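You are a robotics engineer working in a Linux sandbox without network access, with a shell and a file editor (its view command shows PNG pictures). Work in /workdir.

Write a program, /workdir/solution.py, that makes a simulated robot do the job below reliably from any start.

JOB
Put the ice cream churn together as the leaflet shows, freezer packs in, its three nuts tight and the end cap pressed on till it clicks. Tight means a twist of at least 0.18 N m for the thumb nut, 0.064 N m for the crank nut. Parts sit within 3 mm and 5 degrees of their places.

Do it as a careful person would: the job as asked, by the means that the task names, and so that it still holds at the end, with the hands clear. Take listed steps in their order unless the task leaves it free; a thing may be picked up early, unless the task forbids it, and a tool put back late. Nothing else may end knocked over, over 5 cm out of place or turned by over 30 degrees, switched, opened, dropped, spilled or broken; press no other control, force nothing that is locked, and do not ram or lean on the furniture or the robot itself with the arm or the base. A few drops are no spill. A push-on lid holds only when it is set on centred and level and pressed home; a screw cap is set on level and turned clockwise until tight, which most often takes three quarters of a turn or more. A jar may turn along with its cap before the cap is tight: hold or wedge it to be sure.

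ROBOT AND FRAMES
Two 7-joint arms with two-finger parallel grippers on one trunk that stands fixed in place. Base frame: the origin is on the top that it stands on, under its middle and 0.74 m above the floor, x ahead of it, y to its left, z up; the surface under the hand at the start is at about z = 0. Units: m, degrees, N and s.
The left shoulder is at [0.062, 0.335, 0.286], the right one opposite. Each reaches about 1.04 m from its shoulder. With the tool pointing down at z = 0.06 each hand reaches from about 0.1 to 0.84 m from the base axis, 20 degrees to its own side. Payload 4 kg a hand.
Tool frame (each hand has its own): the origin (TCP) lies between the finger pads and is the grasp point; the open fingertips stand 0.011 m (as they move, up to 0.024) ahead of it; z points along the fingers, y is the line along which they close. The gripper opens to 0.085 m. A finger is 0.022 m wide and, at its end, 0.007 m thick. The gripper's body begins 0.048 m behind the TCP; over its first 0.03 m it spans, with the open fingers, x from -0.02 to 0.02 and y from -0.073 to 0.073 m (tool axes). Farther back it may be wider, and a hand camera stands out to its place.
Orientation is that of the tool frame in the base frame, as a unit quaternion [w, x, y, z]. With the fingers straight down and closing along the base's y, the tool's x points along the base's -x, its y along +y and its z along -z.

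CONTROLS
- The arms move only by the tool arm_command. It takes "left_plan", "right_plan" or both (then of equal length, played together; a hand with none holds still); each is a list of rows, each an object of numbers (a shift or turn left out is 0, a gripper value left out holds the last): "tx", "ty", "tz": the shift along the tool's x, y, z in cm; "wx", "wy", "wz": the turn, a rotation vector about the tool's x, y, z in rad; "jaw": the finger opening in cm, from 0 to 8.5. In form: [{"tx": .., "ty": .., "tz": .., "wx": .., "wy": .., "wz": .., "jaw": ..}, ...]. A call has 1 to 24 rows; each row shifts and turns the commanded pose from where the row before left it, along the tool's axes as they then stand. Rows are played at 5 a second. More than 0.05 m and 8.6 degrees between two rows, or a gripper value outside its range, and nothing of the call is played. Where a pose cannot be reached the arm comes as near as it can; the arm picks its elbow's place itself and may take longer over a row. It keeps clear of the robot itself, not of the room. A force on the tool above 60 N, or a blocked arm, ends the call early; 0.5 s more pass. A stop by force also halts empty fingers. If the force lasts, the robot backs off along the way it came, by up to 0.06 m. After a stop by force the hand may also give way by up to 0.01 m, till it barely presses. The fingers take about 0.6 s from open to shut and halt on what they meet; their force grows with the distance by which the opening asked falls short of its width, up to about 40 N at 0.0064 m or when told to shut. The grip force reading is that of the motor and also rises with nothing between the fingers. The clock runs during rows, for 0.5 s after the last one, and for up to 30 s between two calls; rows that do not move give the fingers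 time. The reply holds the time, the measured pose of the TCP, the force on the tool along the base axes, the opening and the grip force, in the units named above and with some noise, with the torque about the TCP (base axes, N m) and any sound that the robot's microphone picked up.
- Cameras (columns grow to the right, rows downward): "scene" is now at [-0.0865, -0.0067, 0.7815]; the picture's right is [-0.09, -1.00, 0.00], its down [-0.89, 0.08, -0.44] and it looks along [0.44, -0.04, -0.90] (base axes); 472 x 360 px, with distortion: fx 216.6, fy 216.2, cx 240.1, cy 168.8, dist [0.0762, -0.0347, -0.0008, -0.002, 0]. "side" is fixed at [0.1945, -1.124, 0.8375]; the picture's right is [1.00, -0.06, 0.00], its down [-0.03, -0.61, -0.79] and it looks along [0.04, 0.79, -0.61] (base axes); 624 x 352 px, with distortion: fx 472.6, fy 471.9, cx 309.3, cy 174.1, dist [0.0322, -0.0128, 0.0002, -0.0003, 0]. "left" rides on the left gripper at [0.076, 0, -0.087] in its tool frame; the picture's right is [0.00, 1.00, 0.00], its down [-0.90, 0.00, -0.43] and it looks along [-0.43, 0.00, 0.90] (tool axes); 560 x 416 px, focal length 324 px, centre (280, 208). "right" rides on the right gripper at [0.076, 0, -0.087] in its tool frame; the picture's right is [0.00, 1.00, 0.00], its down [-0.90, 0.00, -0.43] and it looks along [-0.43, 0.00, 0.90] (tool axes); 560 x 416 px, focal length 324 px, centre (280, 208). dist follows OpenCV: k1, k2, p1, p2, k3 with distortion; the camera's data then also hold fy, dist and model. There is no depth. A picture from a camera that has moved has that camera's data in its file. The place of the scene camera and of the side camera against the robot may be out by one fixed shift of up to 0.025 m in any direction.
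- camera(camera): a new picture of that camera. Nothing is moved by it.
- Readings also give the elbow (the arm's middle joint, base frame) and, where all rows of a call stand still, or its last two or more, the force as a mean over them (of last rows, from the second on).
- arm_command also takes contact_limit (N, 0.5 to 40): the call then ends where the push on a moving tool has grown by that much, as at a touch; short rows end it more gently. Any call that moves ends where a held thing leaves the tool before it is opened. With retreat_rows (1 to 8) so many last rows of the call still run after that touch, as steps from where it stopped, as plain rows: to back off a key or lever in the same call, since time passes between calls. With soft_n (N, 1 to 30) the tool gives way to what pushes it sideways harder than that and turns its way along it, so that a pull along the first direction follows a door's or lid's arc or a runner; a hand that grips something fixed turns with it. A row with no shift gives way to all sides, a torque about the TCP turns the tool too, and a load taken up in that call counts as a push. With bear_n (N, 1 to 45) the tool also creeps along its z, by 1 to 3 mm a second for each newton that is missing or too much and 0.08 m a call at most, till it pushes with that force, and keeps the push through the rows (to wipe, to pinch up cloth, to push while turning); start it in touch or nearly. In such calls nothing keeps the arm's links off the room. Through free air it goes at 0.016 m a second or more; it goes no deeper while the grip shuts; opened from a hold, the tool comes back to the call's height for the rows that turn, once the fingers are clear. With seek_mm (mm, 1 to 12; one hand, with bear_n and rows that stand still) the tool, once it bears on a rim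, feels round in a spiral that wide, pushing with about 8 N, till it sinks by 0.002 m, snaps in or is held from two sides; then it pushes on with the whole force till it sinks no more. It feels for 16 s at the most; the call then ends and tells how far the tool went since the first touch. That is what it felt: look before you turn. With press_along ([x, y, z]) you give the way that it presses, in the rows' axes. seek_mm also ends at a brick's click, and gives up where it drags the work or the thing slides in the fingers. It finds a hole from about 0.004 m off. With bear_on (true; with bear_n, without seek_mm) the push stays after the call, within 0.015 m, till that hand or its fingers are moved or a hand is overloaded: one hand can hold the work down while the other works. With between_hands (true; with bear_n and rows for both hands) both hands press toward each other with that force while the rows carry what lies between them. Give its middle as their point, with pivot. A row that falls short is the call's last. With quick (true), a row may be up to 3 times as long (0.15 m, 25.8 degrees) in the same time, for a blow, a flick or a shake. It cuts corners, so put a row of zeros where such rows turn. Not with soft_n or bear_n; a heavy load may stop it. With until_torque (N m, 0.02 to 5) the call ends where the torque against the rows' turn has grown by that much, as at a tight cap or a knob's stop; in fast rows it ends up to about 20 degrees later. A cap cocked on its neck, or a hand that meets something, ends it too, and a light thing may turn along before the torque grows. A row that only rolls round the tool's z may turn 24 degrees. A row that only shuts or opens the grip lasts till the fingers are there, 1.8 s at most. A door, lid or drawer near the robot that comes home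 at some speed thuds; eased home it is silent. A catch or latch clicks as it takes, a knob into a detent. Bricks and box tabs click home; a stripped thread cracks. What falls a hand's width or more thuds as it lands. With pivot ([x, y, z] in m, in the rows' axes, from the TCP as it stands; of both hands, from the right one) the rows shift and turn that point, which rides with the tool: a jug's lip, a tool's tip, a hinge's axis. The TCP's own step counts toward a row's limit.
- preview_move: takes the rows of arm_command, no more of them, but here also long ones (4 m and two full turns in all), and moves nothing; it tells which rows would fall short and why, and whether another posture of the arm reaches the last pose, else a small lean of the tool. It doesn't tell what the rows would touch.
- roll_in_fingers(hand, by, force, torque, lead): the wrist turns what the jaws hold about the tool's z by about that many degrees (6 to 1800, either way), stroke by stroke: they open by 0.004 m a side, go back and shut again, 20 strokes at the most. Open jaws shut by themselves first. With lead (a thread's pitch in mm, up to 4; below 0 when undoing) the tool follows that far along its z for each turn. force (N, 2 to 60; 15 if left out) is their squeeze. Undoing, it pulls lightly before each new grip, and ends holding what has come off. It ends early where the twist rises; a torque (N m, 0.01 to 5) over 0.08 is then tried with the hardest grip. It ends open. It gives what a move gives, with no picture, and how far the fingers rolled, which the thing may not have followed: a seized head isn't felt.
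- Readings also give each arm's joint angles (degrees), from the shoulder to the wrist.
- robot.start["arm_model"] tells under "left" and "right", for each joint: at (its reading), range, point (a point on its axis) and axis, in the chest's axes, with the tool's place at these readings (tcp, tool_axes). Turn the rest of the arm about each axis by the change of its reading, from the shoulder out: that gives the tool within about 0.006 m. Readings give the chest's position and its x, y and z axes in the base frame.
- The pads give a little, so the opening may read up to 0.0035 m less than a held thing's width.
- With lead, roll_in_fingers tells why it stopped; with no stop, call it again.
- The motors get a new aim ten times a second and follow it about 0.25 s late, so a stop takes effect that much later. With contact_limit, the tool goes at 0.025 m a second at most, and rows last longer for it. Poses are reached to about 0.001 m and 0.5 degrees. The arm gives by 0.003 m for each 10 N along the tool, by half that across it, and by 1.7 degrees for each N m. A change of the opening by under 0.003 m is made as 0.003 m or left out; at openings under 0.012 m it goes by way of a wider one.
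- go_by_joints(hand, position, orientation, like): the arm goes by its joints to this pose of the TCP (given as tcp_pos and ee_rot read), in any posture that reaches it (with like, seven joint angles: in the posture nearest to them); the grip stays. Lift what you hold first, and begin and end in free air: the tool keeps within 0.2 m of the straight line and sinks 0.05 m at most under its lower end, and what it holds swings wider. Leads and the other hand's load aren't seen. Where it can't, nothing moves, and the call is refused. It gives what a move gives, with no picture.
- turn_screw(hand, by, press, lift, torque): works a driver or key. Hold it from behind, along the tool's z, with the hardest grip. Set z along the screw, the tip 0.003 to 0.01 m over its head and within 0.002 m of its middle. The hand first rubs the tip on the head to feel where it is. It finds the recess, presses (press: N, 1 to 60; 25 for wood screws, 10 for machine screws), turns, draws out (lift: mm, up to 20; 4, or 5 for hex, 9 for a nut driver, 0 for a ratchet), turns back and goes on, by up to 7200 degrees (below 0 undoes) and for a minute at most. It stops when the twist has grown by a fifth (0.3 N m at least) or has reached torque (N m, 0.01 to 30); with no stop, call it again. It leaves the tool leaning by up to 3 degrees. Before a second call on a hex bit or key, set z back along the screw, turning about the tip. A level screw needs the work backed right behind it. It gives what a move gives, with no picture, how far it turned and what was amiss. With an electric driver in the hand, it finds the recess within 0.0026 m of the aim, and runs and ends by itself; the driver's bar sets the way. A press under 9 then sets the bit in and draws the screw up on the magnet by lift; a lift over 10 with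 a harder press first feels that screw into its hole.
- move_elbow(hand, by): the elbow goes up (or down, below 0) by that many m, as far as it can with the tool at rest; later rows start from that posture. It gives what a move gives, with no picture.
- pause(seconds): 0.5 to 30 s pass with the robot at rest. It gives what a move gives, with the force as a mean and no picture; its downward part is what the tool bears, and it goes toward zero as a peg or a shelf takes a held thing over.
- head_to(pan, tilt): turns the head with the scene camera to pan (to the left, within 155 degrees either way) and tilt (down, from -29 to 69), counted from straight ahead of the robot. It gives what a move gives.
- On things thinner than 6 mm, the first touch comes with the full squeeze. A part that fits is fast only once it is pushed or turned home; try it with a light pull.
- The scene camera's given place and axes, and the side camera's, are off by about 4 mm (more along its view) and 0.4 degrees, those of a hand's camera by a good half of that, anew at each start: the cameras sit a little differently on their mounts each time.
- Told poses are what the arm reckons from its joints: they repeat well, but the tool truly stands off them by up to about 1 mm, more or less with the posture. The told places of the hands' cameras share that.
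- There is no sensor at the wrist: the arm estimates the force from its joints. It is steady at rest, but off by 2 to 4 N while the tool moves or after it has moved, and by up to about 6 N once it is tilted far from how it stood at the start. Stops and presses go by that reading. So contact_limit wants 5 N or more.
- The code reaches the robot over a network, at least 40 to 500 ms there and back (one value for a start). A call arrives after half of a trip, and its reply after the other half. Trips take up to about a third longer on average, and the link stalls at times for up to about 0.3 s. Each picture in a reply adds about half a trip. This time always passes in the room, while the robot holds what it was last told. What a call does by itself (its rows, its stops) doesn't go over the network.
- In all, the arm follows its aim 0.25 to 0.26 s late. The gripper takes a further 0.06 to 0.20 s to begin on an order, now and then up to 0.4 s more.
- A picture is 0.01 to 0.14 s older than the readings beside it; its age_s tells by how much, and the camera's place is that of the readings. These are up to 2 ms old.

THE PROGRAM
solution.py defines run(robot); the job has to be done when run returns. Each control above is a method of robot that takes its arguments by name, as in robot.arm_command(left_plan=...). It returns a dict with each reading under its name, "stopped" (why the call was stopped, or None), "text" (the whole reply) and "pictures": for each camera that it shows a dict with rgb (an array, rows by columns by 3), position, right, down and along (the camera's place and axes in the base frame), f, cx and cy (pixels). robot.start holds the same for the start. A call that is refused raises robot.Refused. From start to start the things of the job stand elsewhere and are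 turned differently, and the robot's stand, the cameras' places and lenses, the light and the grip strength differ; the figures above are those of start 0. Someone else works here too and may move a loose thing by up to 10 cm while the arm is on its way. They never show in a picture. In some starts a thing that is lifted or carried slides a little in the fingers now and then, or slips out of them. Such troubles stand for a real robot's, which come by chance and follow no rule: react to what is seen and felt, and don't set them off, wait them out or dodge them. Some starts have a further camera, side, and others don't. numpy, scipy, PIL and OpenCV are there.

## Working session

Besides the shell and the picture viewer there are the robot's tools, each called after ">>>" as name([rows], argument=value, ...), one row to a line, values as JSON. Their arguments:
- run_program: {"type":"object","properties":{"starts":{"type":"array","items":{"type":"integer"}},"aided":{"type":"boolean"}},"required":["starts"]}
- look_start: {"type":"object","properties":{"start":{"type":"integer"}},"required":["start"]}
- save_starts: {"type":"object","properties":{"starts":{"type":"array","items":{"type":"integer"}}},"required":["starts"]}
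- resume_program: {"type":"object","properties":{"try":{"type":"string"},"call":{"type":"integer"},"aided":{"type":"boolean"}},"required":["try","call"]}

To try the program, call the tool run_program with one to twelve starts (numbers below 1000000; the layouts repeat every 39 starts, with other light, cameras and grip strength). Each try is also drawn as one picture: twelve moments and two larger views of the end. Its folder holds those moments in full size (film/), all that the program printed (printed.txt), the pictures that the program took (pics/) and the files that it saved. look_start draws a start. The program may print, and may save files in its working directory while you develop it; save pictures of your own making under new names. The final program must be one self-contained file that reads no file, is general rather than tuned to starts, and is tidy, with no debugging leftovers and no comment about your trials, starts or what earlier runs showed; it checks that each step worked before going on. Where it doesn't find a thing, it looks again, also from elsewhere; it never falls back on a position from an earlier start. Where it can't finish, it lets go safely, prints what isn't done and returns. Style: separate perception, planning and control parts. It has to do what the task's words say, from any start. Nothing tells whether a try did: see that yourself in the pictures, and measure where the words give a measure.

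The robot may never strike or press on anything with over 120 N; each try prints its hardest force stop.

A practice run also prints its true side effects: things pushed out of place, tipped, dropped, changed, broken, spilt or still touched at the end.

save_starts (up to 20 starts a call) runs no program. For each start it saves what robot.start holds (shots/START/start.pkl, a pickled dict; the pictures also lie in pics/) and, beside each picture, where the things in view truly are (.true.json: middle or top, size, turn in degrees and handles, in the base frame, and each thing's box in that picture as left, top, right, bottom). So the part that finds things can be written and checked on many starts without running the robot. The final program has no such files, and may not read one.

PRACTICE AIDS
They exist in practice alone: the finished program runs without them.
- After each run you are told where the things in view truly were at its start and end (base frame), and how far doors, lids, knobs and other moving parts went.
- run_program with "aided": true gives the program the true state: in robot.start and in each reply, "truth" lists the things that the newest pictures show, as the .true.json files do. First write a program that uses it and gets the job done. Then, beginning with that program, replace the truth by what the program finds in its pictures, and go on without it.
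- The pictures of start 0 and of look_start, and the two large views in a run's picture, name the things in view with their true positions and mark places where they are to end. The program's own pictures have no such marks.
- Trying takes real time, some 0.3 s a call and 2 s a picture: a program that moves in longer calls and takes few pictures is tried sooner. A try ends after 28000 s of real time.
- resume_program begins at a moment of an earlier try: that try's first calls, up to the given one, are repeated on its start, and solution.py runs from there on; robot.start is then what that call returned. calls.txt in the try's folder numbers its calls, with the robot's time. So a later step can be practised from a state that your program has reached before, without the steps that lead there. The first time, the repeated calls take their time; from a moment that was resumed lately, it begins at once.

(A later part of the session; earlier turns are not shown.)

```bash
cd /workdir; cat src/80_job.py
```

```text
# ======================================================================================
# The job
# ======================================================================================

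# The leaflet's steps in their order.
SEATS = (Seat(CAN, TUB, shift(z=FLOOR), 9, 140),
         Seat(SHAFT, CAN, shift(z=5), 13, 135),
         *(Seat(PADDLE, SHAFT, shift(z=z), 180 - z, 205 - z, SQUARE, drop=93 - z, aside=35)
           for z in (18, 46, 74)),
         Seat(LID, CAN, shift(z=112), 67, 95, aside=55),
         *(Seat(PACK, TUB, sleeve @ shift(z=FLOOR), 23, 160, ACROSS) for sleeve in SLEEVES),
         Seat(BRIDGE, TUB, shift(z=149.5), 47, 80, ALONG),
         *(Seat(THUMB_NUT, TUB, stud @ shift(z=157.3), 10.7, 50, twist=0.22) for stud in STUDS),
         Seat(BUSHING, BRIDGE, shift(z=-0.3), 48, 75, aside=20),
         Seat(CRANK, SHAFT, HUB, 30, 60, SQUARE, aside=20),
         Seat(GRIP, CRANK, CRANK_PIN @ shift(z=7.7), 56, 80, aside=20),
         Seat(CRANK_NUT, CRANK, shift(z=17.5), 12.5, 63, twist=0.09),
         Seat(CAP, CRANK, CRANK_PIN @ shift(z=54), 10, 45))

# How far the things that carry others can stand off their places: slide, lift, lean and spin.
PLAY = {TUB: (3 * MM, 0.01 * MM, 0.01, 2), CAN: (1.5 * MM, 0.01 * MM, 0.01, 0.01),
        SHAFT: (1.5 * MM, 0.01 * MM, 0.01, 5), BRIDGE: (1.5 * MM, 0.01 * MM, 0.01, 2),
        CRANK: (1.2 * MM, 0.3 * MM, 1, 5)}


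class Job(Worker):
    """The assembly of the churn."""

    def __init__(self, robot):
        super().__init__(robot)
        self.churn = []

    def built(self, kind):
        return next(thing for thing in self.churn if thing.kind is kind)

    def loose(self, kind):
        return [thing for thing in self.scene.all_of(kind) if thing not in self.churn]

    def prepared(self, seat):
        """A seat bound to its carrier, with the arms and the turns that can serve it."""
        seat = replace(seat, parent=self.built(seat.carrier))
        if seat.kind is SHAFT:
            costs = self.planner.crank_costs(seat.pose @ metres(HUB), seat.yaws)
            seat.yaws = tuple(min(costs, key=costs.get) + yaw for yaw in SQUARE)
        if seat.kind is CRANK:
            costs = self.planner.crank_costs(seat.pose, seat.yaws)
            seat.yaws = tuple(yaw for yaw in costs if costs[yaw] <= min(costs.values()) + 3)
        if seat.kind is CRANK_NUT:
            holds = [self.planner.steadying(arm, seat.parent.pose) for arm in self.arms]
            best = cheapest(holds)
            seat.arms = tuple(arm for arm, hold in zip(self.arms, holds)
                              if hold and hold.cost < best.cost + 4)
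        seat.arms = self.planner.finishers(seat)
        if not seat.arms:
            raise Trouble(f"the place of the {seat.kind.name} is out of reach")
        return seat

    def move_with(self, thing, pose):
        """Give a part of the churn a new pose; all that rides on it moves along."""
        motion = pose @ np.linalg.inv(thing.pose)
        riders = [part for part, seat in zip(self.churn[1:], SEATS)
                  if thing.kind is TUB or seat.carrier is thing.kind is CRANK]
        for part in [thing, *riders]:
            part.pose = motion @ part.pose

    def foreground(self, arm, view):
        """What may hide the churn in a view of a hand: its load and the other hand."""
        other = self.other(arm)
        bodies = [(gripper_shape(round(2 * other.opening / MM)), other.pose)]
        if arm.load:
            bodies.append((arm.load.thing.kind.shape, view.tool @ arm.load.in_hand))
        return bodies

    def refit(self, arm, view, thing, spread, pose=None):
        """Fit a part of the churn to a view of a hand, starting from its own or a given pose."""
        blockers = [part.body for part in self.churn if part is not thing]
        return fit_shape(thing.kind.shape, thing.pose if pose is None else pose, [view], spread,
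                         blockers + self.foreground(arm, view))

    def track(self, arm, view, thing):
        """Measure a part of the churn; returns whether it was seen. The crank may have swung."""
        spread = freedom(*PLAY[thing.kind])
        spread[:3, 3:] = np.cross(spread[3:, 3:].T, thing.middle - thing.pose[:3, 3]).T
        fit = self.refit(arm, view, thing, spread)
        if thing.kind is CRANK and fit.support < 0.55:
            fit = clearest(self.refit(arm, view, thing, spread, thing.pose @ turn("z", yaw))
                           for yaw in range(0, 360, 10))
        seen = fit.support > 0.55 and fit.count > 25
        if seen:
            self.move_with(thing, fit.pose)
        return seen

    def track_whole(self, arm, view):
        """Measure the churn as one body that may have been dragged; returns whether it was seen."""
        tub, whole = self.churn[0], Group([thing.body for thing in self.churn])
        fit = clearest(fit_shape(whole, shift(x, y) @ tub.pose, [view], 2 * freedom(*PLAY[TUB]),
                                 self.foreground(arm, view))
                       for x, y in itertools.product(np.linspace(-0.024, 0.024, 5), repeat=2))
        seen = fit.support > 0.45 and fit.count > 50
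        if seen:
            self.move_with(tub, fit.pose)
        return seen

    def track_churn(self, arm, view):
        """Measure the tub and the parts that carry others; returns those that were seen."""
        tub, *carriers = [thing for thing in self.churn if thing.kind in PLAY]
        seen = [tub] * (self.track(arm, view, tub) or self.track_whole(arm, view))
        return seen + [thing for thing in carriers if self.track(arm, view, thing)]

    def find_tub_again(self, arm):
        """The tub has been moved: look for it from above."""
        tub = self.churn[0]
        views = self.overlook(arm, tub.pose[:3, 3])
        known, self.scene.things = self.scene.things, [
            thing for thing in self.scene.things if thing not in self.churn]
        found = self.scene.find(TUB, views, tub.middle, 0.25)
        self.scene.things = known
        if found and found.score > Scene.SURE:
            flip = 180 * (found.pose[:3, 0] @ tub.pose[:3, 0] < 0)
            self.move_with(tub, found.pose @ turn("z", flip))

    def hover(self, arm, seat, goal):
        """Bring the part in a hand over its seat, and measure both from there."""
        tool = raised(seat.nearest(goal), seat.goals.rise) @ inverse(arm.load.in_hand)
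        spot = shift(*-seat.aside * MM * unit(tool[:3, 0] * [1, 1, 0])) @ tool
        if arm.kinematics.solve(spot) is None or self.planner.route(arm, spot) is None:
            spot = tool
        with self.on_trial(arm, raised(tool, -seat.goals.rise)):
            self.travel(arm, spot)
        view = self.look(arm)
        self.check_load(arm, view)
        return bool({self.churn[0], seat.parent} & set(self.track_churn(arm, view)))

    @staticmethod
    def over_seat(arm, seat, height):
        """The pose of the tool that holds its part at a height over the place of release."""
        return raised(seat.nearest(arm.part), height) @ inverse(arm.load.in_hand)

    @staticmethod
    def shortfall(arm, seat):
        return arm.part[2, 3] - seat.nearest(arm.part)[2, 3]

    def lower(self, arm, seat):
        """Lower the part in a hand till it touches; returns whether it got to where it should."""
        entry = (seat.entry - seat.drop) * MM
        stages = [(entry + 0.012, 0.005), (entry + 0.003, 0.003),
                  (min(entry, 0.012) - 0.004, 0.004), (0 if seat.drop else -0.009, 0.002)]
        touched = any(arm.feel(self.over_seat(arm, seat, height), pace) for height, pace in stages
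                      if height < self.shortfall(arm, seat))
        if seat.twist:
            return touched and self.shortfall(arm, seat) < 10 * MM
        beside = self.shortfall(arm, seat) < -7 * MM and not seat.drop
        return arm.heard_click or self.shortfall(arm, seat) < 2.5 * MM and not beside

    def insert(self, arm, seat, goal):
        """Bring the part in a hand into its seat; one that catches is measured anew and felt in."""
        for seek in (0, 0, 2) if seat.twist else (0, 3, 6):
            if not self.hover(arm, seat, goal):
                self.find_tub_again(arm)
                continue
            goal = seat.nearest(arm.part)
            arm.glide(self.over_seat(arm, seat, seat.goals.rise))
            if self.lower(arm, seat):
                return
            short = self.shortfall(arm, seat)
            if seat.kind is CRANK and 0 < short < 0.014:
                arm.rock(9)
            elif seek and short > 0:
                arm.press(9, seek_mm=seek)
            if self.shortfall(arm, seat) < short - 0.5 * MM and self.lower(arm, seat):
                return
            arm.feel(raised(arm.pose, seat.goals.rise - self.shortfall(arm, seat)))
        raise Trouble(f"the {seat.kind.name} does not go into its place")

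    def measure(self, arm, seat, thing, lift):
        """Fit a part that has been let go at its seat, or within about lift of its height."""
        view = self.look(arm)
        self.track_churn(arm, view)
        spread = freedom(1.5 * MM, lift, 2, 2 if thing.kind.turns else 0.01)
        fit = self.refit(arm, view, thing, spread, seat.place(thing.pose))
        absent = seat.fastened and colour_share(thing.kind, fit.pose, view) < 0.15
        return replace(fit, support=0) if absent or seat.height(fit.pose) < -5 * MM else fit

    def has_dropped_in(self, arm, seat):
        """Whether a part that has just slipped out of a hand has fallen into its seat."""
        thing = arm.lost
        if np.linalg.norm((thing.pose - seat.pose)[:2, 3]) > 0.008:
            return False
        arm.feel(raised(arm.pose, max(0.05 - seat.height(thing.pose), 0.02)))
        arm.set_jaw(0.05)
        fit = self.measure(arm, seat, thing, 4 * MM)
        if fit.support < 0.58 or seat.height(fit.pose) > (9.5 if seat.fastened else 3.5) * MM:
            return False
        thing.pose, arm.lost = fit.pose, None
        self.scene.things.append(thing)
        return True

    @staticmethod
    def plumb(arm, point):
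        """The hand's pose made upright and brought to a point."""
        return make_pose((levelled(arm.pose @ OVER) @ OVER)[:3, :3], point)

    def recentre(self, arm, seat, nut, height):
        """Set the open fingers round a nut again, which may have dragged the tub along."""
        hold = nut.kind.holds[0]
        if arm.opening < hold.width * MM:
            self.scene.things.remove(nut)
            arm.lost = nut
            if not self.has_dropped_in(arm, seat):
                raise Trouble(f"the {nut.kind.name} has fallen off")
        elif not self.track_whole(arm, self.look(arm)):
            return
        nut.pose = raised(seat.pose, height)
        tool = self.plumb(arm, nut.pose[:3, 3] + grasp_pose(hold, 0, 0)[2, 3] * UP)
        if arm.pose[2, 3] > tool[2, 3] + 0.015:
            arm.glide(raised(tool, 0.025), jaw=(hold.width + 12) * MM)
        arm.feel(tool)

    def screw(self, arm, seat, nut):
        """Turn a nut down its thread till it is tight; one that jams is backed off."""
        start, turned, jams = seat.height(nut.pose), 0, 0
        for _ in range(12):
            rolled, tight = arm.roll(540, seat.twist)
            turned += rolled
            down = turned / 360 * THREAD > 0.8 * THREAD_LENGTH
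            jams = (jams + 1) * (tight and not down)
            if jams == 2:
                turned, jams = max(turned + arm.roll(-400, 2 * seat.twist)[0], 0), 0
            self.recentre(arm, seat, nut, max(start - turned / 360 * THREAD, 0) * (not down))
            if tight and down:
                arm.roll(60, 1.35 * seat.twist)
                return
        raise Failure(f"the {nut.kind.name} does not get tight")

    @contextmanager
    def crank_held(self, arm):
        """The crank would turn along with its nut, so the other hand forks its grip."""
        for attempt in range(3):
            hold = self.planner.steadying(arm, self.built(CRANK).pose)
            if hold is None:
                raise Trouble("the crank cannot be held")
            try:
                with self.on_trial(hold.arm, hold.tool):
                    hold.arm.set_jaw(hold.opening)
                    self.travel(hold.arm, hold.standoff)
                    self.close_on(hold)
                break
            except Trouble:
                if attempt == 2:
                    raise
        hold.arm.set_jaw(hold.arm.opening + 3.2 * MM)
        try:
            yield
        finally:
            hold.arm.set_jaw(hold.opening)
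            hold.arm.glide(hold.standoff)

    def start_thread(self, arm, seat):
        """Make the nut in a hand take hold before the fingers first open."""
        before = arm.pose
        arm.twist_on()
        if self.shortfall(arm, seat) > 7 * MM:
            arm.feel(raised(arm.pose, 0.04))
            raise Trouble(f"the {seat.kind.name} does not take hold")
        self.let_go(arm, arm.part)
        arm.glide(raised(before, arm.pose[2, 3] - before[2, 3]))

    def tighten(self, arm, seat, nut):
        """Make a nut tight that has been set on its thread."""
        if arm.load:
            self.check_load(arm, self.look(arm))
            if max(tilt_of(arm.part), 180 - tilt_of(arm.pose)) > 6:
                arm.feel(raised(arm.pose, 0.04))
                raise Trouble(f"the {nut.kind.name} sits askew")
        with self.crank_held(arm) if seat.kind is CRANK_NUT else nullcontext():
            if arm.load:
                self.start_thread(arm, seat)
            else:
                self.recentre(arm, seat, nut, seat.height(nut.pose))
            try:
                self.screw(arm, seat, nut)
            except Trouble as trouble:
                raise trouble if arm.lost else Failure(trouble)

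    def snap_on(self, arm, seat, cap):
        """Press the cap onto its pin till it clicks: in the fingers first, then with their tips."""
        if arm.load:
            if not arm.heard_click:
                arm.press(20)
            self.let_go(arm, seat.pose)
        for force in (30, 45, 45):
            if arm.heard_click:
                return
            self.scene.things.remove(cap)
            arm.lost = cap
            if not self.has_dropped_in(arm, seat):
                raise Trouble("the end cap has fallen off")
            top = cap.pose[:3, 3] + (cap.kind.shape.high[2] + fingertip(0)) * UP
            arm.glide(self.plumb(arm, top + 0.02 * UP), jaw=0)
            arm.feel(self.plumb(arm, top - 0.008 * UP), 0.002)
            arm.press(force)
            arm.glide(raised(arm.pose, 0.02))
        if not arm.heard_click:
            raise Failure("the end cap does not click")

    def install(self, seat):
        """Fetch a part, fit it, fasten it, draw the hand back and look at the result."""
        if not self.loose(seat.kind):
            self.search(seat.kind)
        arm, goal = self.fetch(self.loose(seat.kind), seat)
        thing, arm.heard_click = arm.load.thing, False
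        try:
            self.insert(arm, seat, goal)
        except Trouble:
            if not (arm.lost and self.has_dropped_in(arm, seat)):
                raise
        if seat.twist:
            self.tighten(arm, seat, thing)
        elif seat.kind is CAP:
            self.snap_on(arm, seat, thing)
        elif arm.load:
            if seat.kind is LID:
                arm.press(20)
            self.let_go(arm, seat.place(arm.part))
        self.churn.append(thing)
        arm.glide(raised(arm.pose, 0.05))
        self.confirm(arm, seat, thing)

    def confirm(self, arm, seat, thing):
        """A part that stands off its seat counts as loose again, one that is not there as lost."""
        fit = self.measure(arm, seat, thing, 3 * MM)
        if fit.count <= 60:
            return
        if fit.support < 0.42 and not seat.drop:
            self.scene.things.remove(thing)
            arm.lost = self.churn.pop()
            raise Trouble(f"the {thing.kind.name} is not in its place")
        if fit.support > 0.65 and not seat.fastened and seat.height(fit.pose) > 4 * MM:
            self.churn.pop().pose = fit.pose
            raise Trouble(f"the {thing.kind.name} is not down in its place")

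    def persist(self, action, attempts):
        """Try an action, and after trouble put things in order and try again."""
        for attempt in range(attempts):
            try:
                self.recover()
                return action()
            except Trouble:
                if attempt == attempts - 1:
                    raise

    def begin(self):
        self.take_stock()
        if not self.scene.all_of(TUB):
            raise Trouble("the tub is nowhere to be seen")
        self.churn = self.scene.all_of(TUB)

    def install_next(self, count):
        """Fit the next part, unless the churn already has count parts."""
        if len(self.churn) < count:
            self.install(self.prepared(SEATS[len(self.churn) - 1]))

    def assemble(self):
        if not self.churn:
            self.persist(self.begin, 2)
        while len(self.churn) <= len(SEATS):
            self.persist(partial(self.install_next, len(self.churn) + 1), 10)

    def withdraw(self):
        """Put down what is held and take both hands away."""
        for arm in self.arms:
            arm.lost = None
        for arm in self.arms:
            self.persist(lambda: self.park(arm), 3)


def run(robot):
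    job = Job(robot)
    try:
        job.assemble()
    except Exception as trouble:
        undone = [seat.kind.name for seat in SEATS[max(len(job.churn) - 1, 0):]]
        print(f"Stopped, because {trouble}. Not fitted: {', '.join(undone)}.")
    try:
        job.withdraw()
    except Trouble as trouble:
        print(f"The hands are not clear, because {trouble}.")
```

```bash
cd /workdir; cat src/60_grasp.py
```

```text
# ======================================================================================
# Planning: where to grip a part and how to bring it to its place
# ======================================================================================

PITCHES = tuple(side * pitch for pitch in (0, 10, 20, 30, 38, 45, 52, 60, 75, 90, 105, 120, 128,
                                           135, 142, 150, 165, 180) for side in (1, -1))[1:-1]
STANDOFF = 0.07


@lru_cache(maxsize=None)
def grasp_pose(hold, azimuth, pitch):
    """The tool in a part's frame, set so that the pads' lowest corner is at the hold's depth.

    With a pitch beyond 90 degrees the hand comes from the part's lower end.
    """
    side, point = 1 if pitch >= 0 else -1, np.array(hold.point) * MM
    if abs(pitch) > 90:
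        over = nudge(np.r_[0, 0, 0, np.pi * heading_vector(azimuth)])
        return shift(*point) @ over @ shift(*-point) @ grasp_pose(hold, azimuth, pitch - 180 * side)
    corner = shift(-side * 11 * MM, 0, fingertip(hold.width * MM))
    aside = -side * (11 - abs(pitch) * 19 / 90) * heading_vector(azimuth + 90)
    point = point + (aside - hold.depth * UP) * MM
    return shift(*point) @ pointing(azimuth + 90, pitch) @ inverse(corner)


def squared(thing):
    """A thing's pose, with the y of a round one made level."""
    if thing.kind.turns or tilt_of(thing.pose) < 1:
        return thing.pose
    return thing.pose @ turn("z", bearing(thing.pose[2, :2]))


def crowding(room):
    return (max(0.012 - room, 0) / 0.004) ** 2


def cheapest(options):
    return min(filter(None, options), key=lambda option: option.cost, default=None)


@dataclass
class Pick:
    """A way for an arm to grip a part that lies at a pose or, without a hold, to push it."""

    arm: object
    hold: Hold
    pitch: float
    part: np.ndarray
    tool: np.ndarray
    opening: float = 0.0
    cost: float = 0.0

    @property
    def in_hand(self):
        return inverse(self.tool) @ self.part

    @property
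    def final(self):
        return self.hold.slant is not None and abs(self.pitch) <= self.hold.slant

    @property
    def bite(self):
        """How far the pads reach past the point of the hold: downward, and along the fingers."""
        corners = np.array([(x * 11 * MM, 0, fingertip(self.hold.width * MM)) for x in (1, -1)])
        beyond = apply(self.tool, corners) - apply(self.part, np.array(self.hold.point) * MM)
        return np.array([-beyond[:, 2].min(), beyond[0] @ self.tool[:3, 2]])

    @property
    def standoff(self):
        return self.tool @ shift(z=-STANDOFF)


@dataclass
class Goals:
    """Poses to which a part may be brought from rise above; final if they are in the churn.

    The hand has to be free to roll by each of the rolls there. Where the fingers would meet the
    table first, the part may be let fall by up to fall.
    """

    poses: list
    rise: float = 0.05
    final: bool = False
    rolls: tuple = (0,)
    fall: float = 0.0


@dataclass
class Transfer:
    """A pick of a thing and the pose, one of some goals, to which it brings the thing."""

    thing: Thing
    pick: Pick
    goals: Goals
    goal: np.ndarray
    cost: float


@dataclass
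class Seat:
    """The place of a part on the one that carries it; heights are in mm above that place.

    The part meets the first thing at entry, is clear of the churn at clear and is let go at drop.
    yaws are the turns about z that fit, aside is how far the hand stands back to see the seat
    and twist is the torque to which a nut is tightened.
    """

    kind: Kind
    carrier: Kind
    offset: np.ndarray
    entry: float
    clear: float
    yaws: tuple = tuple(range(0, 360, 15))
    drop: float = 0.0
    aside: float = 0.0
    twist: float = 0.0
    parent: Thing = None
    arms: tuple = ()

    @property
    def pose(self):
        return self.parent.pose @ metres(self.offset)

    @property
    def fastened(self):
        return bool(self.twist) or self.kind is CAP

    @property
    def goals(self):
        return Goals([self.pose @ shift(z=self.drop * MM) @ turn("z", yaw) for yaw in self.yaws],
                     (self.clear - self.drop) * MM, True,
                     (0, 45, -45, 90, -90) if self.twist else (0,))

    def nearest(self, pose):
        """The place of release that takes the least turn from a pose of the part."""
        goals = self.goals.poses
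        if self.kind.turns:
            return max(goals, key=lambda goal: goal[:3, 0] @ pose[:3, 0])
        upright = swing(pose[:3, 2], goals[0][:3, 2]) @ pose
        return make_pose(upright[:3, :3], goals[0][:3, 3])

    def place(self, pose):
        """Where a part comes to rest that is let go in about a pose."""
        return self.nearest(pose) @ shift(z=-self.drop * MM)

    def height(self, pose):
        return pose[2, 3] - self.pose[2, 3]


class Planner:
    """Chooses arms, grasps and routes in a scene."""

    GOOD = 12

    def __init__(self, scene, arms):
        self.scene, self.arms, self.failures = scene, arms, []

    def other(self, arm):
        return self.arms[arm is self.arms[0]]

    def avoid(self, arm, tool):
        """Make a pose that did not work dearer for an arm."""
        self.failures.append((arm, tool))

    def space(self, arm, focus=None, without=(), posture=None, extra=()):
        """What surrounds an arm, with the other one parked or in a given posture."""
        other = self.other(arm)
        hulls = other.hulls(other.parking_joints if posture is None else posture)
        fixtures = [*MAST, scattered(MAST[1]), arm.hulls()[0], *hulls[:3], *extra,
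                    *(scattered(hull, 40) for hull in hulls[3:])]
        things = [thing for thing in self.scene.things if thing not in without]
        return Space(self.scene, things, fixtures, other.kinematics.shoulder, focus)

    def route(self, arm, target, least=0.0, most=Router.TOP):
        """A way for an arm that rises by least at both ends, and by most at its start."""
        space = self.space(arm, posture=self.other(arm).joints)
        router = Router(space, arm.kinematics, arm.opening, arm.burden)
        return router.route(arm.joints, target, least, most)

    def headroom(self, arm, height):
        """How far an arm can go straight up toward a height over where it is."""
        router = Router(self.space(arm), arm.kinematics, arm.opening, None)
        column = router.rises(arm.joints)
        return min(column[-1][0] - column[0][0], height)

    def reach_cost(self, arm, space, poses):
        """The cost of an arm's postures along straight moves through poses, or None."""
        postures = [arm.kinematics.solve(pose) for pose in poses]
        if any(joints is None for joints in postures) or np.ptp(postures, axis=0).max() > 60:
            return None
        room = min(space.arm_room(arm.kinematics, joints) for joints in postures)
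        if room < 0.008:
            return None
        travel = abs(postures[0] - arm.joints) @ [2, 1, 0, 1, 1, 1, 0.5] / 500
        failures = sum(who is arm and gap(tool, poses[0]) < 0.015
                       and np.trace(tool[:3, :3].T @ poses[0][:3, :3]) > 2.92
                       for who, tool in self.failures)
        strain = max(map(arm.kinematics.strain, postures))
        return 2 * strain + crowding(room / 3) + travel + 7 * failures if failures < 3 else None

    def picks(self, thing, arms, final):
        """The ways to grip a thing, cheapest first; with final, only those fit for assembly.

        Either end of the crank grip may serve as its top.
        """
        part, picks = squared(thing), []
        own, ends, caught = apply(part, thing.kind.shape.fine), [part], self.scene.in_rack(thing)
        if thing.kind is GRIP:
            ends.append(centred(thing.kind.shape, part @ turn("y", 180), thing.middle))
        for arm, part in itertools.product(arms, ends):
            space = self.space(arm, apply(part, np.array(thing.kind.holds[0].point) * MM), [thing])
            for hold in thing.kind.holds:
                lever = part[:2, :3] @ (np.array(hold.point) * MM - thing.kind.shape.centre)
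                sag = (thing.kind is PACK) * np.linalg.norm(lever) / 0.008
                is_round = not (thing.kind.turns or any(hold.point[:2]))
                for azimuth, pitch in itertools.product(hold.azimuths, PITCHES):
                    spin = (azimuth - 90) * is_round
                    spun = part @ turn("z", spin)
                    tool = spun @ grasp_pose(hold, azimuth - spin, pitch)
                    pick = Pick(arm, hold, pitch, spun, tool)
                    if (pick.final or not final) and self._make_room(pick, space, own, caught):
                        pick.cost += sag
                        picks.append(pick)
        return sorted(picks, key=lambda pick: pick.cost)

    def _make_room(self, pick, space, own, caught):
        """Raise a pick clear of the floor and choose its opening; False if it cannot be made.

        A thing that is caught in a rack is pinched by what stands out of it.
        """
        hold, slope = pick.hold, 180 - tilt_of(pick.tool)
        if slope > 62 or abs(pick.tool[2, 1]) > 0.45:
            return False
        cost = self.reach_cost(pick.arm, space, [pick.tool, pick.standoff, raised(pick.tool, 0.06)])
        if cost is None:
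            return False
        shut, wide = (hand_solid(round(hold.width + extra)) for extra in (0, 14))
        lift = max(1.2 * MM - min(space.floor_room(hand, pick.tool) for hand in (shut, wide)), 0)
        if caught:
            lift = max((RACK_TOP + 1.7) * MM - lowest(shut, pick.tool), lift)
        pick.tool = raised(pick.tool, lift)
        if (pick.bite / MM < ((-3.5, -3.5) if caught else (2, 0.5))).any():
            return False
        way = [pick.tool @ shift(z=-back) for back in (0, 0.02, 0.045, STANDOFF)]
        options = []
        for extra in (14, 8):
            opening = (hold.width + extra) * MM
            room = min(space.hand_room(pose, opening) for pose in [*way, raised(pick.tool, 0.04)])
            options.append((crowding(room) + (extra < 10), room, opening))
            if room > 0.008:
                break
        crowd, room, pick.opening = min(options)
        lean = min(abs(pick.pitch), 90) / 12 + (slope / 40) ** 2
        pick.cost = cost + crowd + min(lift / (2.5 * MM), 3) + lean
        return room > 1.5 * MM and hand_solid(round(hold.width + 8)).distance(pick.tool, own) > 0

    def best_goal(self, arm, space, in_hand, width, goals):
        """The cheapest of the goals for a held part, as (cost, pose), or None."""
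        options = []
        for index, goal in enumerate(goals.poses):
            tool = goal @ inverse(in_hand)
            if tilt_of(tool) > 115:
                cost = self.reach_cost(arm, space, [tool, raised(tool, goals.rise)])
                if cost is not None:
                    roll = abs(arm.kinematics.solve(tool)[6]) + max(goals.rolls)
                    flat_view = goals.final * max(120 - tilt_of(tool @ arm.camera.mount), 0)
                    options.append((cost + max(roll - 160, 0) / 10 + flat_view / 2, index, tool))
        best, opening = None, width + 7 * MM
        for cost, index, tool in sorted(options):
            if best and cost > best[0]:
                break
            fall = max(0.5 * MM - space.floor_room(hand_solid(round(width / MM)), tool), 0)
            if fall > goals.fall:
                continue
            tool = raised(tool, fall)
            low = min(space.hand_room(tool @ turn("z", roll), opening) for roll in goals.rolls)
            high = min(space.hand_room(raised(tool, up), opening) for up in (0.008, 0.025, 0.05))
            cost += crowding(high) / 2 + fall / MM
            if min(low, high) > 1.2 * MM and (not best or cost < best[0]):
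                best = cost, raised(goals.poses[index], fall)
        return best

    def _best_transfer(self, thing, picks, goals):
        focus = apply(goals.poses[0], np.array(thing.kind.holds[0].point) * MM)
        spaces = {arm: self.space(arm, focus, [thing]) for arm in self.arms}
        best = None
        for pick in picks:
            if best and pick.cost > best.cost - 1:
                break
            found = self.best_goal(pick.arm, spaces[pick.arm], pick.in_hand, pick.hold.width * MM,
                                   goals)
            if found and (not best or pick.cost + found[0] < best.cost):
                best = Transfer(thing, pick, goals, found[1], pick.cost + found[0])
        return best

    def finishers(self, seat):
        """The arms that could fit a part into its seat."""
        hold = seat.kind.holds[0]
        focus = apply(seat.pose, np.array(hold.point) * MM)
        grasps = [inverse(grasp_pose(hold, hold.azimuths[0], pitch))
                  for pitch in PITCHES if abs(pitch) <= hold.slant]
        spaces = {arm: self.space(arm, focus) for arm in seat.arms or self.arms}
        return tuple(arm for arm, space in spaces.items() if any(
            self.best_goal(arm, space, grasp, hold.width * MM, seat.goals) for grasp in grasps))

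    def direct(self, thing, seat):
        """The best transfer of a thing straight to its seat, or None."""
        return self._best_transfer(thing, self.picks(thing, seat.arms, True), seat.goals)

    def free_spots(self, thing, givers, takers):
        """Level places with room for a thing, in easy reach of a giving and of a taking arm."""
        scene, radius = self.scene, thing.kind.shape.radius
        points = self.space(self.arms[0], without=[thing]).points
        tree = cKDTree(points[points[:, 2] < 0.2, :2])
        spots = []
        for x, y in itertools.product(np.arange(0.13, 0.56, 0.02), np.arange(-0.7, 0.71, 0.02)):
            spot = np.array([x, y, 0])
            room = tree.query(spot[:2])[0] - radius
            if room > 0.025 and scene.on_table(spot, radius + 0.05) and scene.is_level(
                    spot, radius + 0.015):
                strain = sum(min(max(abs(np.hypot(*(spot - arm.kinematics.shoulder)[:2]) - 0.46)
                                     - 0.16, 0) for arm in arms) for arms in (givers, takers))
                cost = 40 * max(0.09 - room, 0) + 2 * np.linalg.norm(spot - thing.middle)
                cost += not scene.on_table(spot, 0.14)
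                spots.append((cost + 30 * strain, spot + scene.floor(spot) * UP))
        kept = []
        for _, spot in sorted(spots, key=lambda spot: spot[0]):
            if all(np.linalg.norm(spot - other) > 0.06 for other in kept):
                kept.append(spot)
        return kept[:14]

    @staticmethod
    def goals_at(kind, spot, rest, yaws=range(0, 360, 20), fall=6 * MM):
        """The poses of a part that rests on a spot; a symmetric one may lie either side up."""
        rests = [rest] + [rest @ turn("z", 180)] * bool(kind.turns != 1 and tilt_of(rest) > 1)
        poses = [centred(kind.shape, turn("z", yaw) @ rest, spot) for rest in rests for yaw in yaws]
        return Goals([set_on(kind.shape, pose, spot[2]) for pose in poses], fall=fall)

    def _afterwards(self, transfer, plan, seat):
        """What a plan gives for a thing once it has been transferred."""
        thing = transfer.thing
        before, thing.pose = thing.pose, self.scene.settle(thing.kind.shape, transfer.goal)
        onward = plan(thing, seat)
        thing.pose = before
        return onward

    def stand_up(self, thing, seat):
        """A transfer to a spot on the table from which a thing can go to its seat, or None."""
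        picks = [pick for pick in self.picks(thing, self.arms, False) if abs(pick.pitch) < 65]
        if not picks or thing.kind is SHAFT:
            return None
        options = []
        for spot in self.free_spots(thing, {pick.arm for pick in picks}, seat.arms):
            transfer = self._best_transfer(thing, picks, self.goals_at(thing.kind, spot, np.eye(4)))
            if transfer and (onward := self._afterwards(transfer, self.direct, seat)):
                transfer.cost += onward.cost
                options.append(transfer)
                if len(options) > 2 or transfer.cost < picks[0].cost + 7:
                    break
        return cheapest(options)

    def lay_down(self, thing, seat):
        """A transfer that lays a thing where it can be taken up better, or None."""
        picks = self.picks(thing, self.arms, False)
        if not picks:
            return None
        rest, axis = ON_END, thing.pose[:3, 2]
        if abs(axis[2]) < 0.98:
            rest = swing(axis, unit(axis * [1, 1, 0])) @ make_pose(squared(thing)[:3, :3], 0)
        plan = self.direct if thing.kind is SHAFT else self.stand_up
        for spot in self.free_spots(thing, {pick.arm for pick in picks}, self.arms)[:5]:
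            options = [self._best_transfer(thing, picks, self.goals_at(
                thing.kind, spot, rest, (yaw, yaw + 20, yaw + 40))) for yaw in range(0, 360, 60)]
            for transfer in sorted(filter(None, options), key=lambda option: option.cost):
                if self._afterwards(transfer, plan, seat):
                    return transfer
        return None

    def slides(self, thing):
        """Shifts along the table that are open to a thing, toward most room and broadside first."""
        solid, body = part_solid(thing.kind), apply(thing.pose, thing.kind.shape.coarse)
        points = self.space(self.arms[0], thing.middle, [thing]).points
        tree, column = cKDTree(points), thing.middle + np.outer((0.02, 0.06, 0.11), UP)

        def overlap(slide):
            return max(-solid.distance(shift(*slide) @ thing.pose, points),
                       (self.scene.floor(body + slide) - body[:, 2]).max(), 0)

        options, allowed = [], overlap(np.zeros(3)) + 1.5 * MM
        for way in map(heading_vector, range(0, 360, 15)):
            free = itertools.takewhile(
                lambda slide: overlap(slide) < allowed and self.scene.on_table(
                    thing.middle + slide, 0.03), np.outer(np.arange(5, 61, 5) * MM, way))
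            for slide in list(free)[3::4]:
                room = np.minimum(tree.query(column + slide)[0], 0.09).sum()
                options.append((np.ptp(body @ way) / 2 - room, slide))
        return [slide for _, slide in sorted(options, key=lambda option: option[0])]

    def pusher(self, arm, thing, slide):
        """The cheapest way for an arm to set its shut fingers behind a thing that is to slide."""
        space, shut, way = self.space(arm, thing.middle, [thing]), hand_solid(0), unit(slide)
        own, picks = apply(thing.pose, thing.kind.shape.coarse), []
        centre = apply(thing.pose, thing.kind.shape.centre)
        for heading, pitch in itertools.product(range(0, 360, 30), (0, 20, -20, 40, -40)):
            tool = shift(*centre) @ pointing(bearing(way) + heading, pitch) @ shift(z=-fingertip(0))
            while shut.distance(tool, own) < 5 * MM:
                tool = shift(*-2 * MM * way) @ tool
            path = [shift(*share * slide) @ tool for share in np.linspace(0, 1, 5)]
            lift = max(2 * MM - min(space.floor_room(shut, pose) for pose in path), 0)
            path = [raised(pose, lift) @ shift(z=-back)
                    for back in (0, 0.03, STANDOFF) for pose in path]
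            cost = self.reach_cost(arm, space, path[::2])
            room = cost is not None and min(space.hand_room(pose, 0) for pose in path)
            if room > 2 * MM and centre[2] + lift < own[:, 2].max() - 2 * MM:
                cost += crowding(room) + abs(pitch) / 12 - tool[:3, 0] @ way
                picks.append(Pick(arm, None, pitch, thing.pose, path[0], cost=cost))
        return cheapest(picks)

    def push(self, thing):
        """A transfer that pushes a thing out of a tight spot or off its edge, or None."""
        for slide in self.slides(thing)[:24]:
            if pick := cheapest(self.pusher(arm, thing, slide) for arm in self.arms):
                goal = shift(*slide) @ thing.pose
                return Transfer(thing, pick, Goals([goal]), goal, pick.cost)
        return None

    def _choose(self, things, seat):
        direct = cheapest(self.direct(thing, seat) for thing in things)
        if direct and direct.cost < self.GOOD:
            return direct
        return (cheapest([direct, *(self.stand_up(thing, seat) for thing in things)])
                or cheapest(self.lay_down(thing, seat) for thing in things))

    def _has_routes(self, transfer):
        """Whether the arm can get to all ends of a transfer; one that is shut in is avoided."""
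        pick, arm = transfer.pick, transfer.pick.arm
        empty = Router(self.space(arm), arm.kinematics, pick.opening, None)
        laden = Router(self.space(arm, without=[transfer.thing]), arm.kinematics,
                       pick.hold.width * MM, (transfer.thing.kind, pick.in_hand))
        goal = transfer.goal @ inverse(pick.in_hand)
        for router, tool, start in ((empty, pick.tool, pick.standoff),
                                    (laden, pick.tool, pick.tool),
                                    (laden, goal, raised(goal, transfer.goals.rise))):
            joints = arm.kinematics.solve(start)
            if joints is None or not router.climb(router.rises(joints), 0.002):
                self.avoid(arm, tool)
                return False
        return True

    def transfer(self, things, seat):
        """The next move for one of some things: to the seat or else to a better spot; or None."""
        for _ in range(8):
            transfer = self._choose(things, seat)
            if transfer is None:
                break
            if self._has_routes(transfer):
                return transfer
        return cheapest(map(self.push, things))

    def spot_for_load(self, arm):
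        """A pose on the table in which an arm can leave what it holds, or None."""
        load = arm.load
        thing = Thing(load.thing.kind, arm.part)
        rests = [np.eye(4)] * (thing.kind is not SHAFT) + [ON_SIDE, ON_END, ON_SIDE.T, ON_END.T]
        as_held = make_pose((OVER @ load.in_hand)[:3, :3], 0)
        ways = [*itertools.product((2 * MM, 7 * MM, 20 * MM), rests), (20 * MM, as_held)]
        for (fall, rest), spot in itertools.product(ways, self.free_spots(thing, [arm], [arm])[:6]):
            goals = self.goals_at(thing.kind, spot, rest, fall=fall)
            if found := self.best_goal(arm, self.space(arm, spot), load.in_hand,
                                       load.hold.width * MM, goals):
                return found[1]
        return None

    def steadying(self, turner, crank):
        """How the other arm can hold the grip of a crank at a pose while one arm turns its nut."""
        holder, hold = self.other(turner), GRIP.holds[0]
        heading = bearing(crank[:3, 3] - turner.kinematics.shoulder)
        turning = shift(*crank[:3, 3] + 0.035 * UP) @ pointing(heading)
        strain = self.reach_cost(turner, self.space(turner), [turning, raised(turning, 0.08)])
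        if strain is None:
            return None
        posture = turner.kinematics.solve(turning)
        hand = thinned(np.concatenate([scattered(hull, 60) for hull in hand_hulls(0.04)]), 0.015)
        swept = np.concatenate([apply(turning @ turn("z", roll), hand)
                                for roll in range(0, 360, 12)])
        grip = crank @ metres(CRANK_PIN @ shift(z=8))
        space = self.space(holder, grip[:3, 3], self.scene.all_of(CRANK, GRIP), posture,
                           [thinned(np.r_[swept, swept + 0.03 * UP], 0.008)])
        picks = []
        for offset, slope, side in itertools.product(range(-45, 46, 15), (55, 65, 75, 85), (1, -1)):
            tool = grip @ grasp_pose(hold, offset + 90 * side, slope * side)
            pick = Pick(holder, hold, slope * side, grip, tool, (hold.width + 14) * MM)
            way = [tool, pick.standoff, raised(pick.standoff, 0.06)]
            cost = self.reach_cost(holder, space, way)
            room = cost is not None and min(space.hand_room(pose, pick.opening) for pose in way[:2])
            if room > 0.008:
                pick.cost = strain + cost + crowding(room / 2) + (offset / 30) ** 2
                picks.append(pick)
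        return cheapest(picks)

    def crank_costs(self, hub, yaws):
        """For turns of a crank about its hub, the cost of holding it while its nut is tightened."""
        holds = [cheapest(self.steadying(arm, hub @ turn("z", yaw)) for arm in self.arms)
                 for yaw in yaws]
        return {yaw: hold.cost if hold else np.inf for yaw, hold in zip(yaws, holds)}
```

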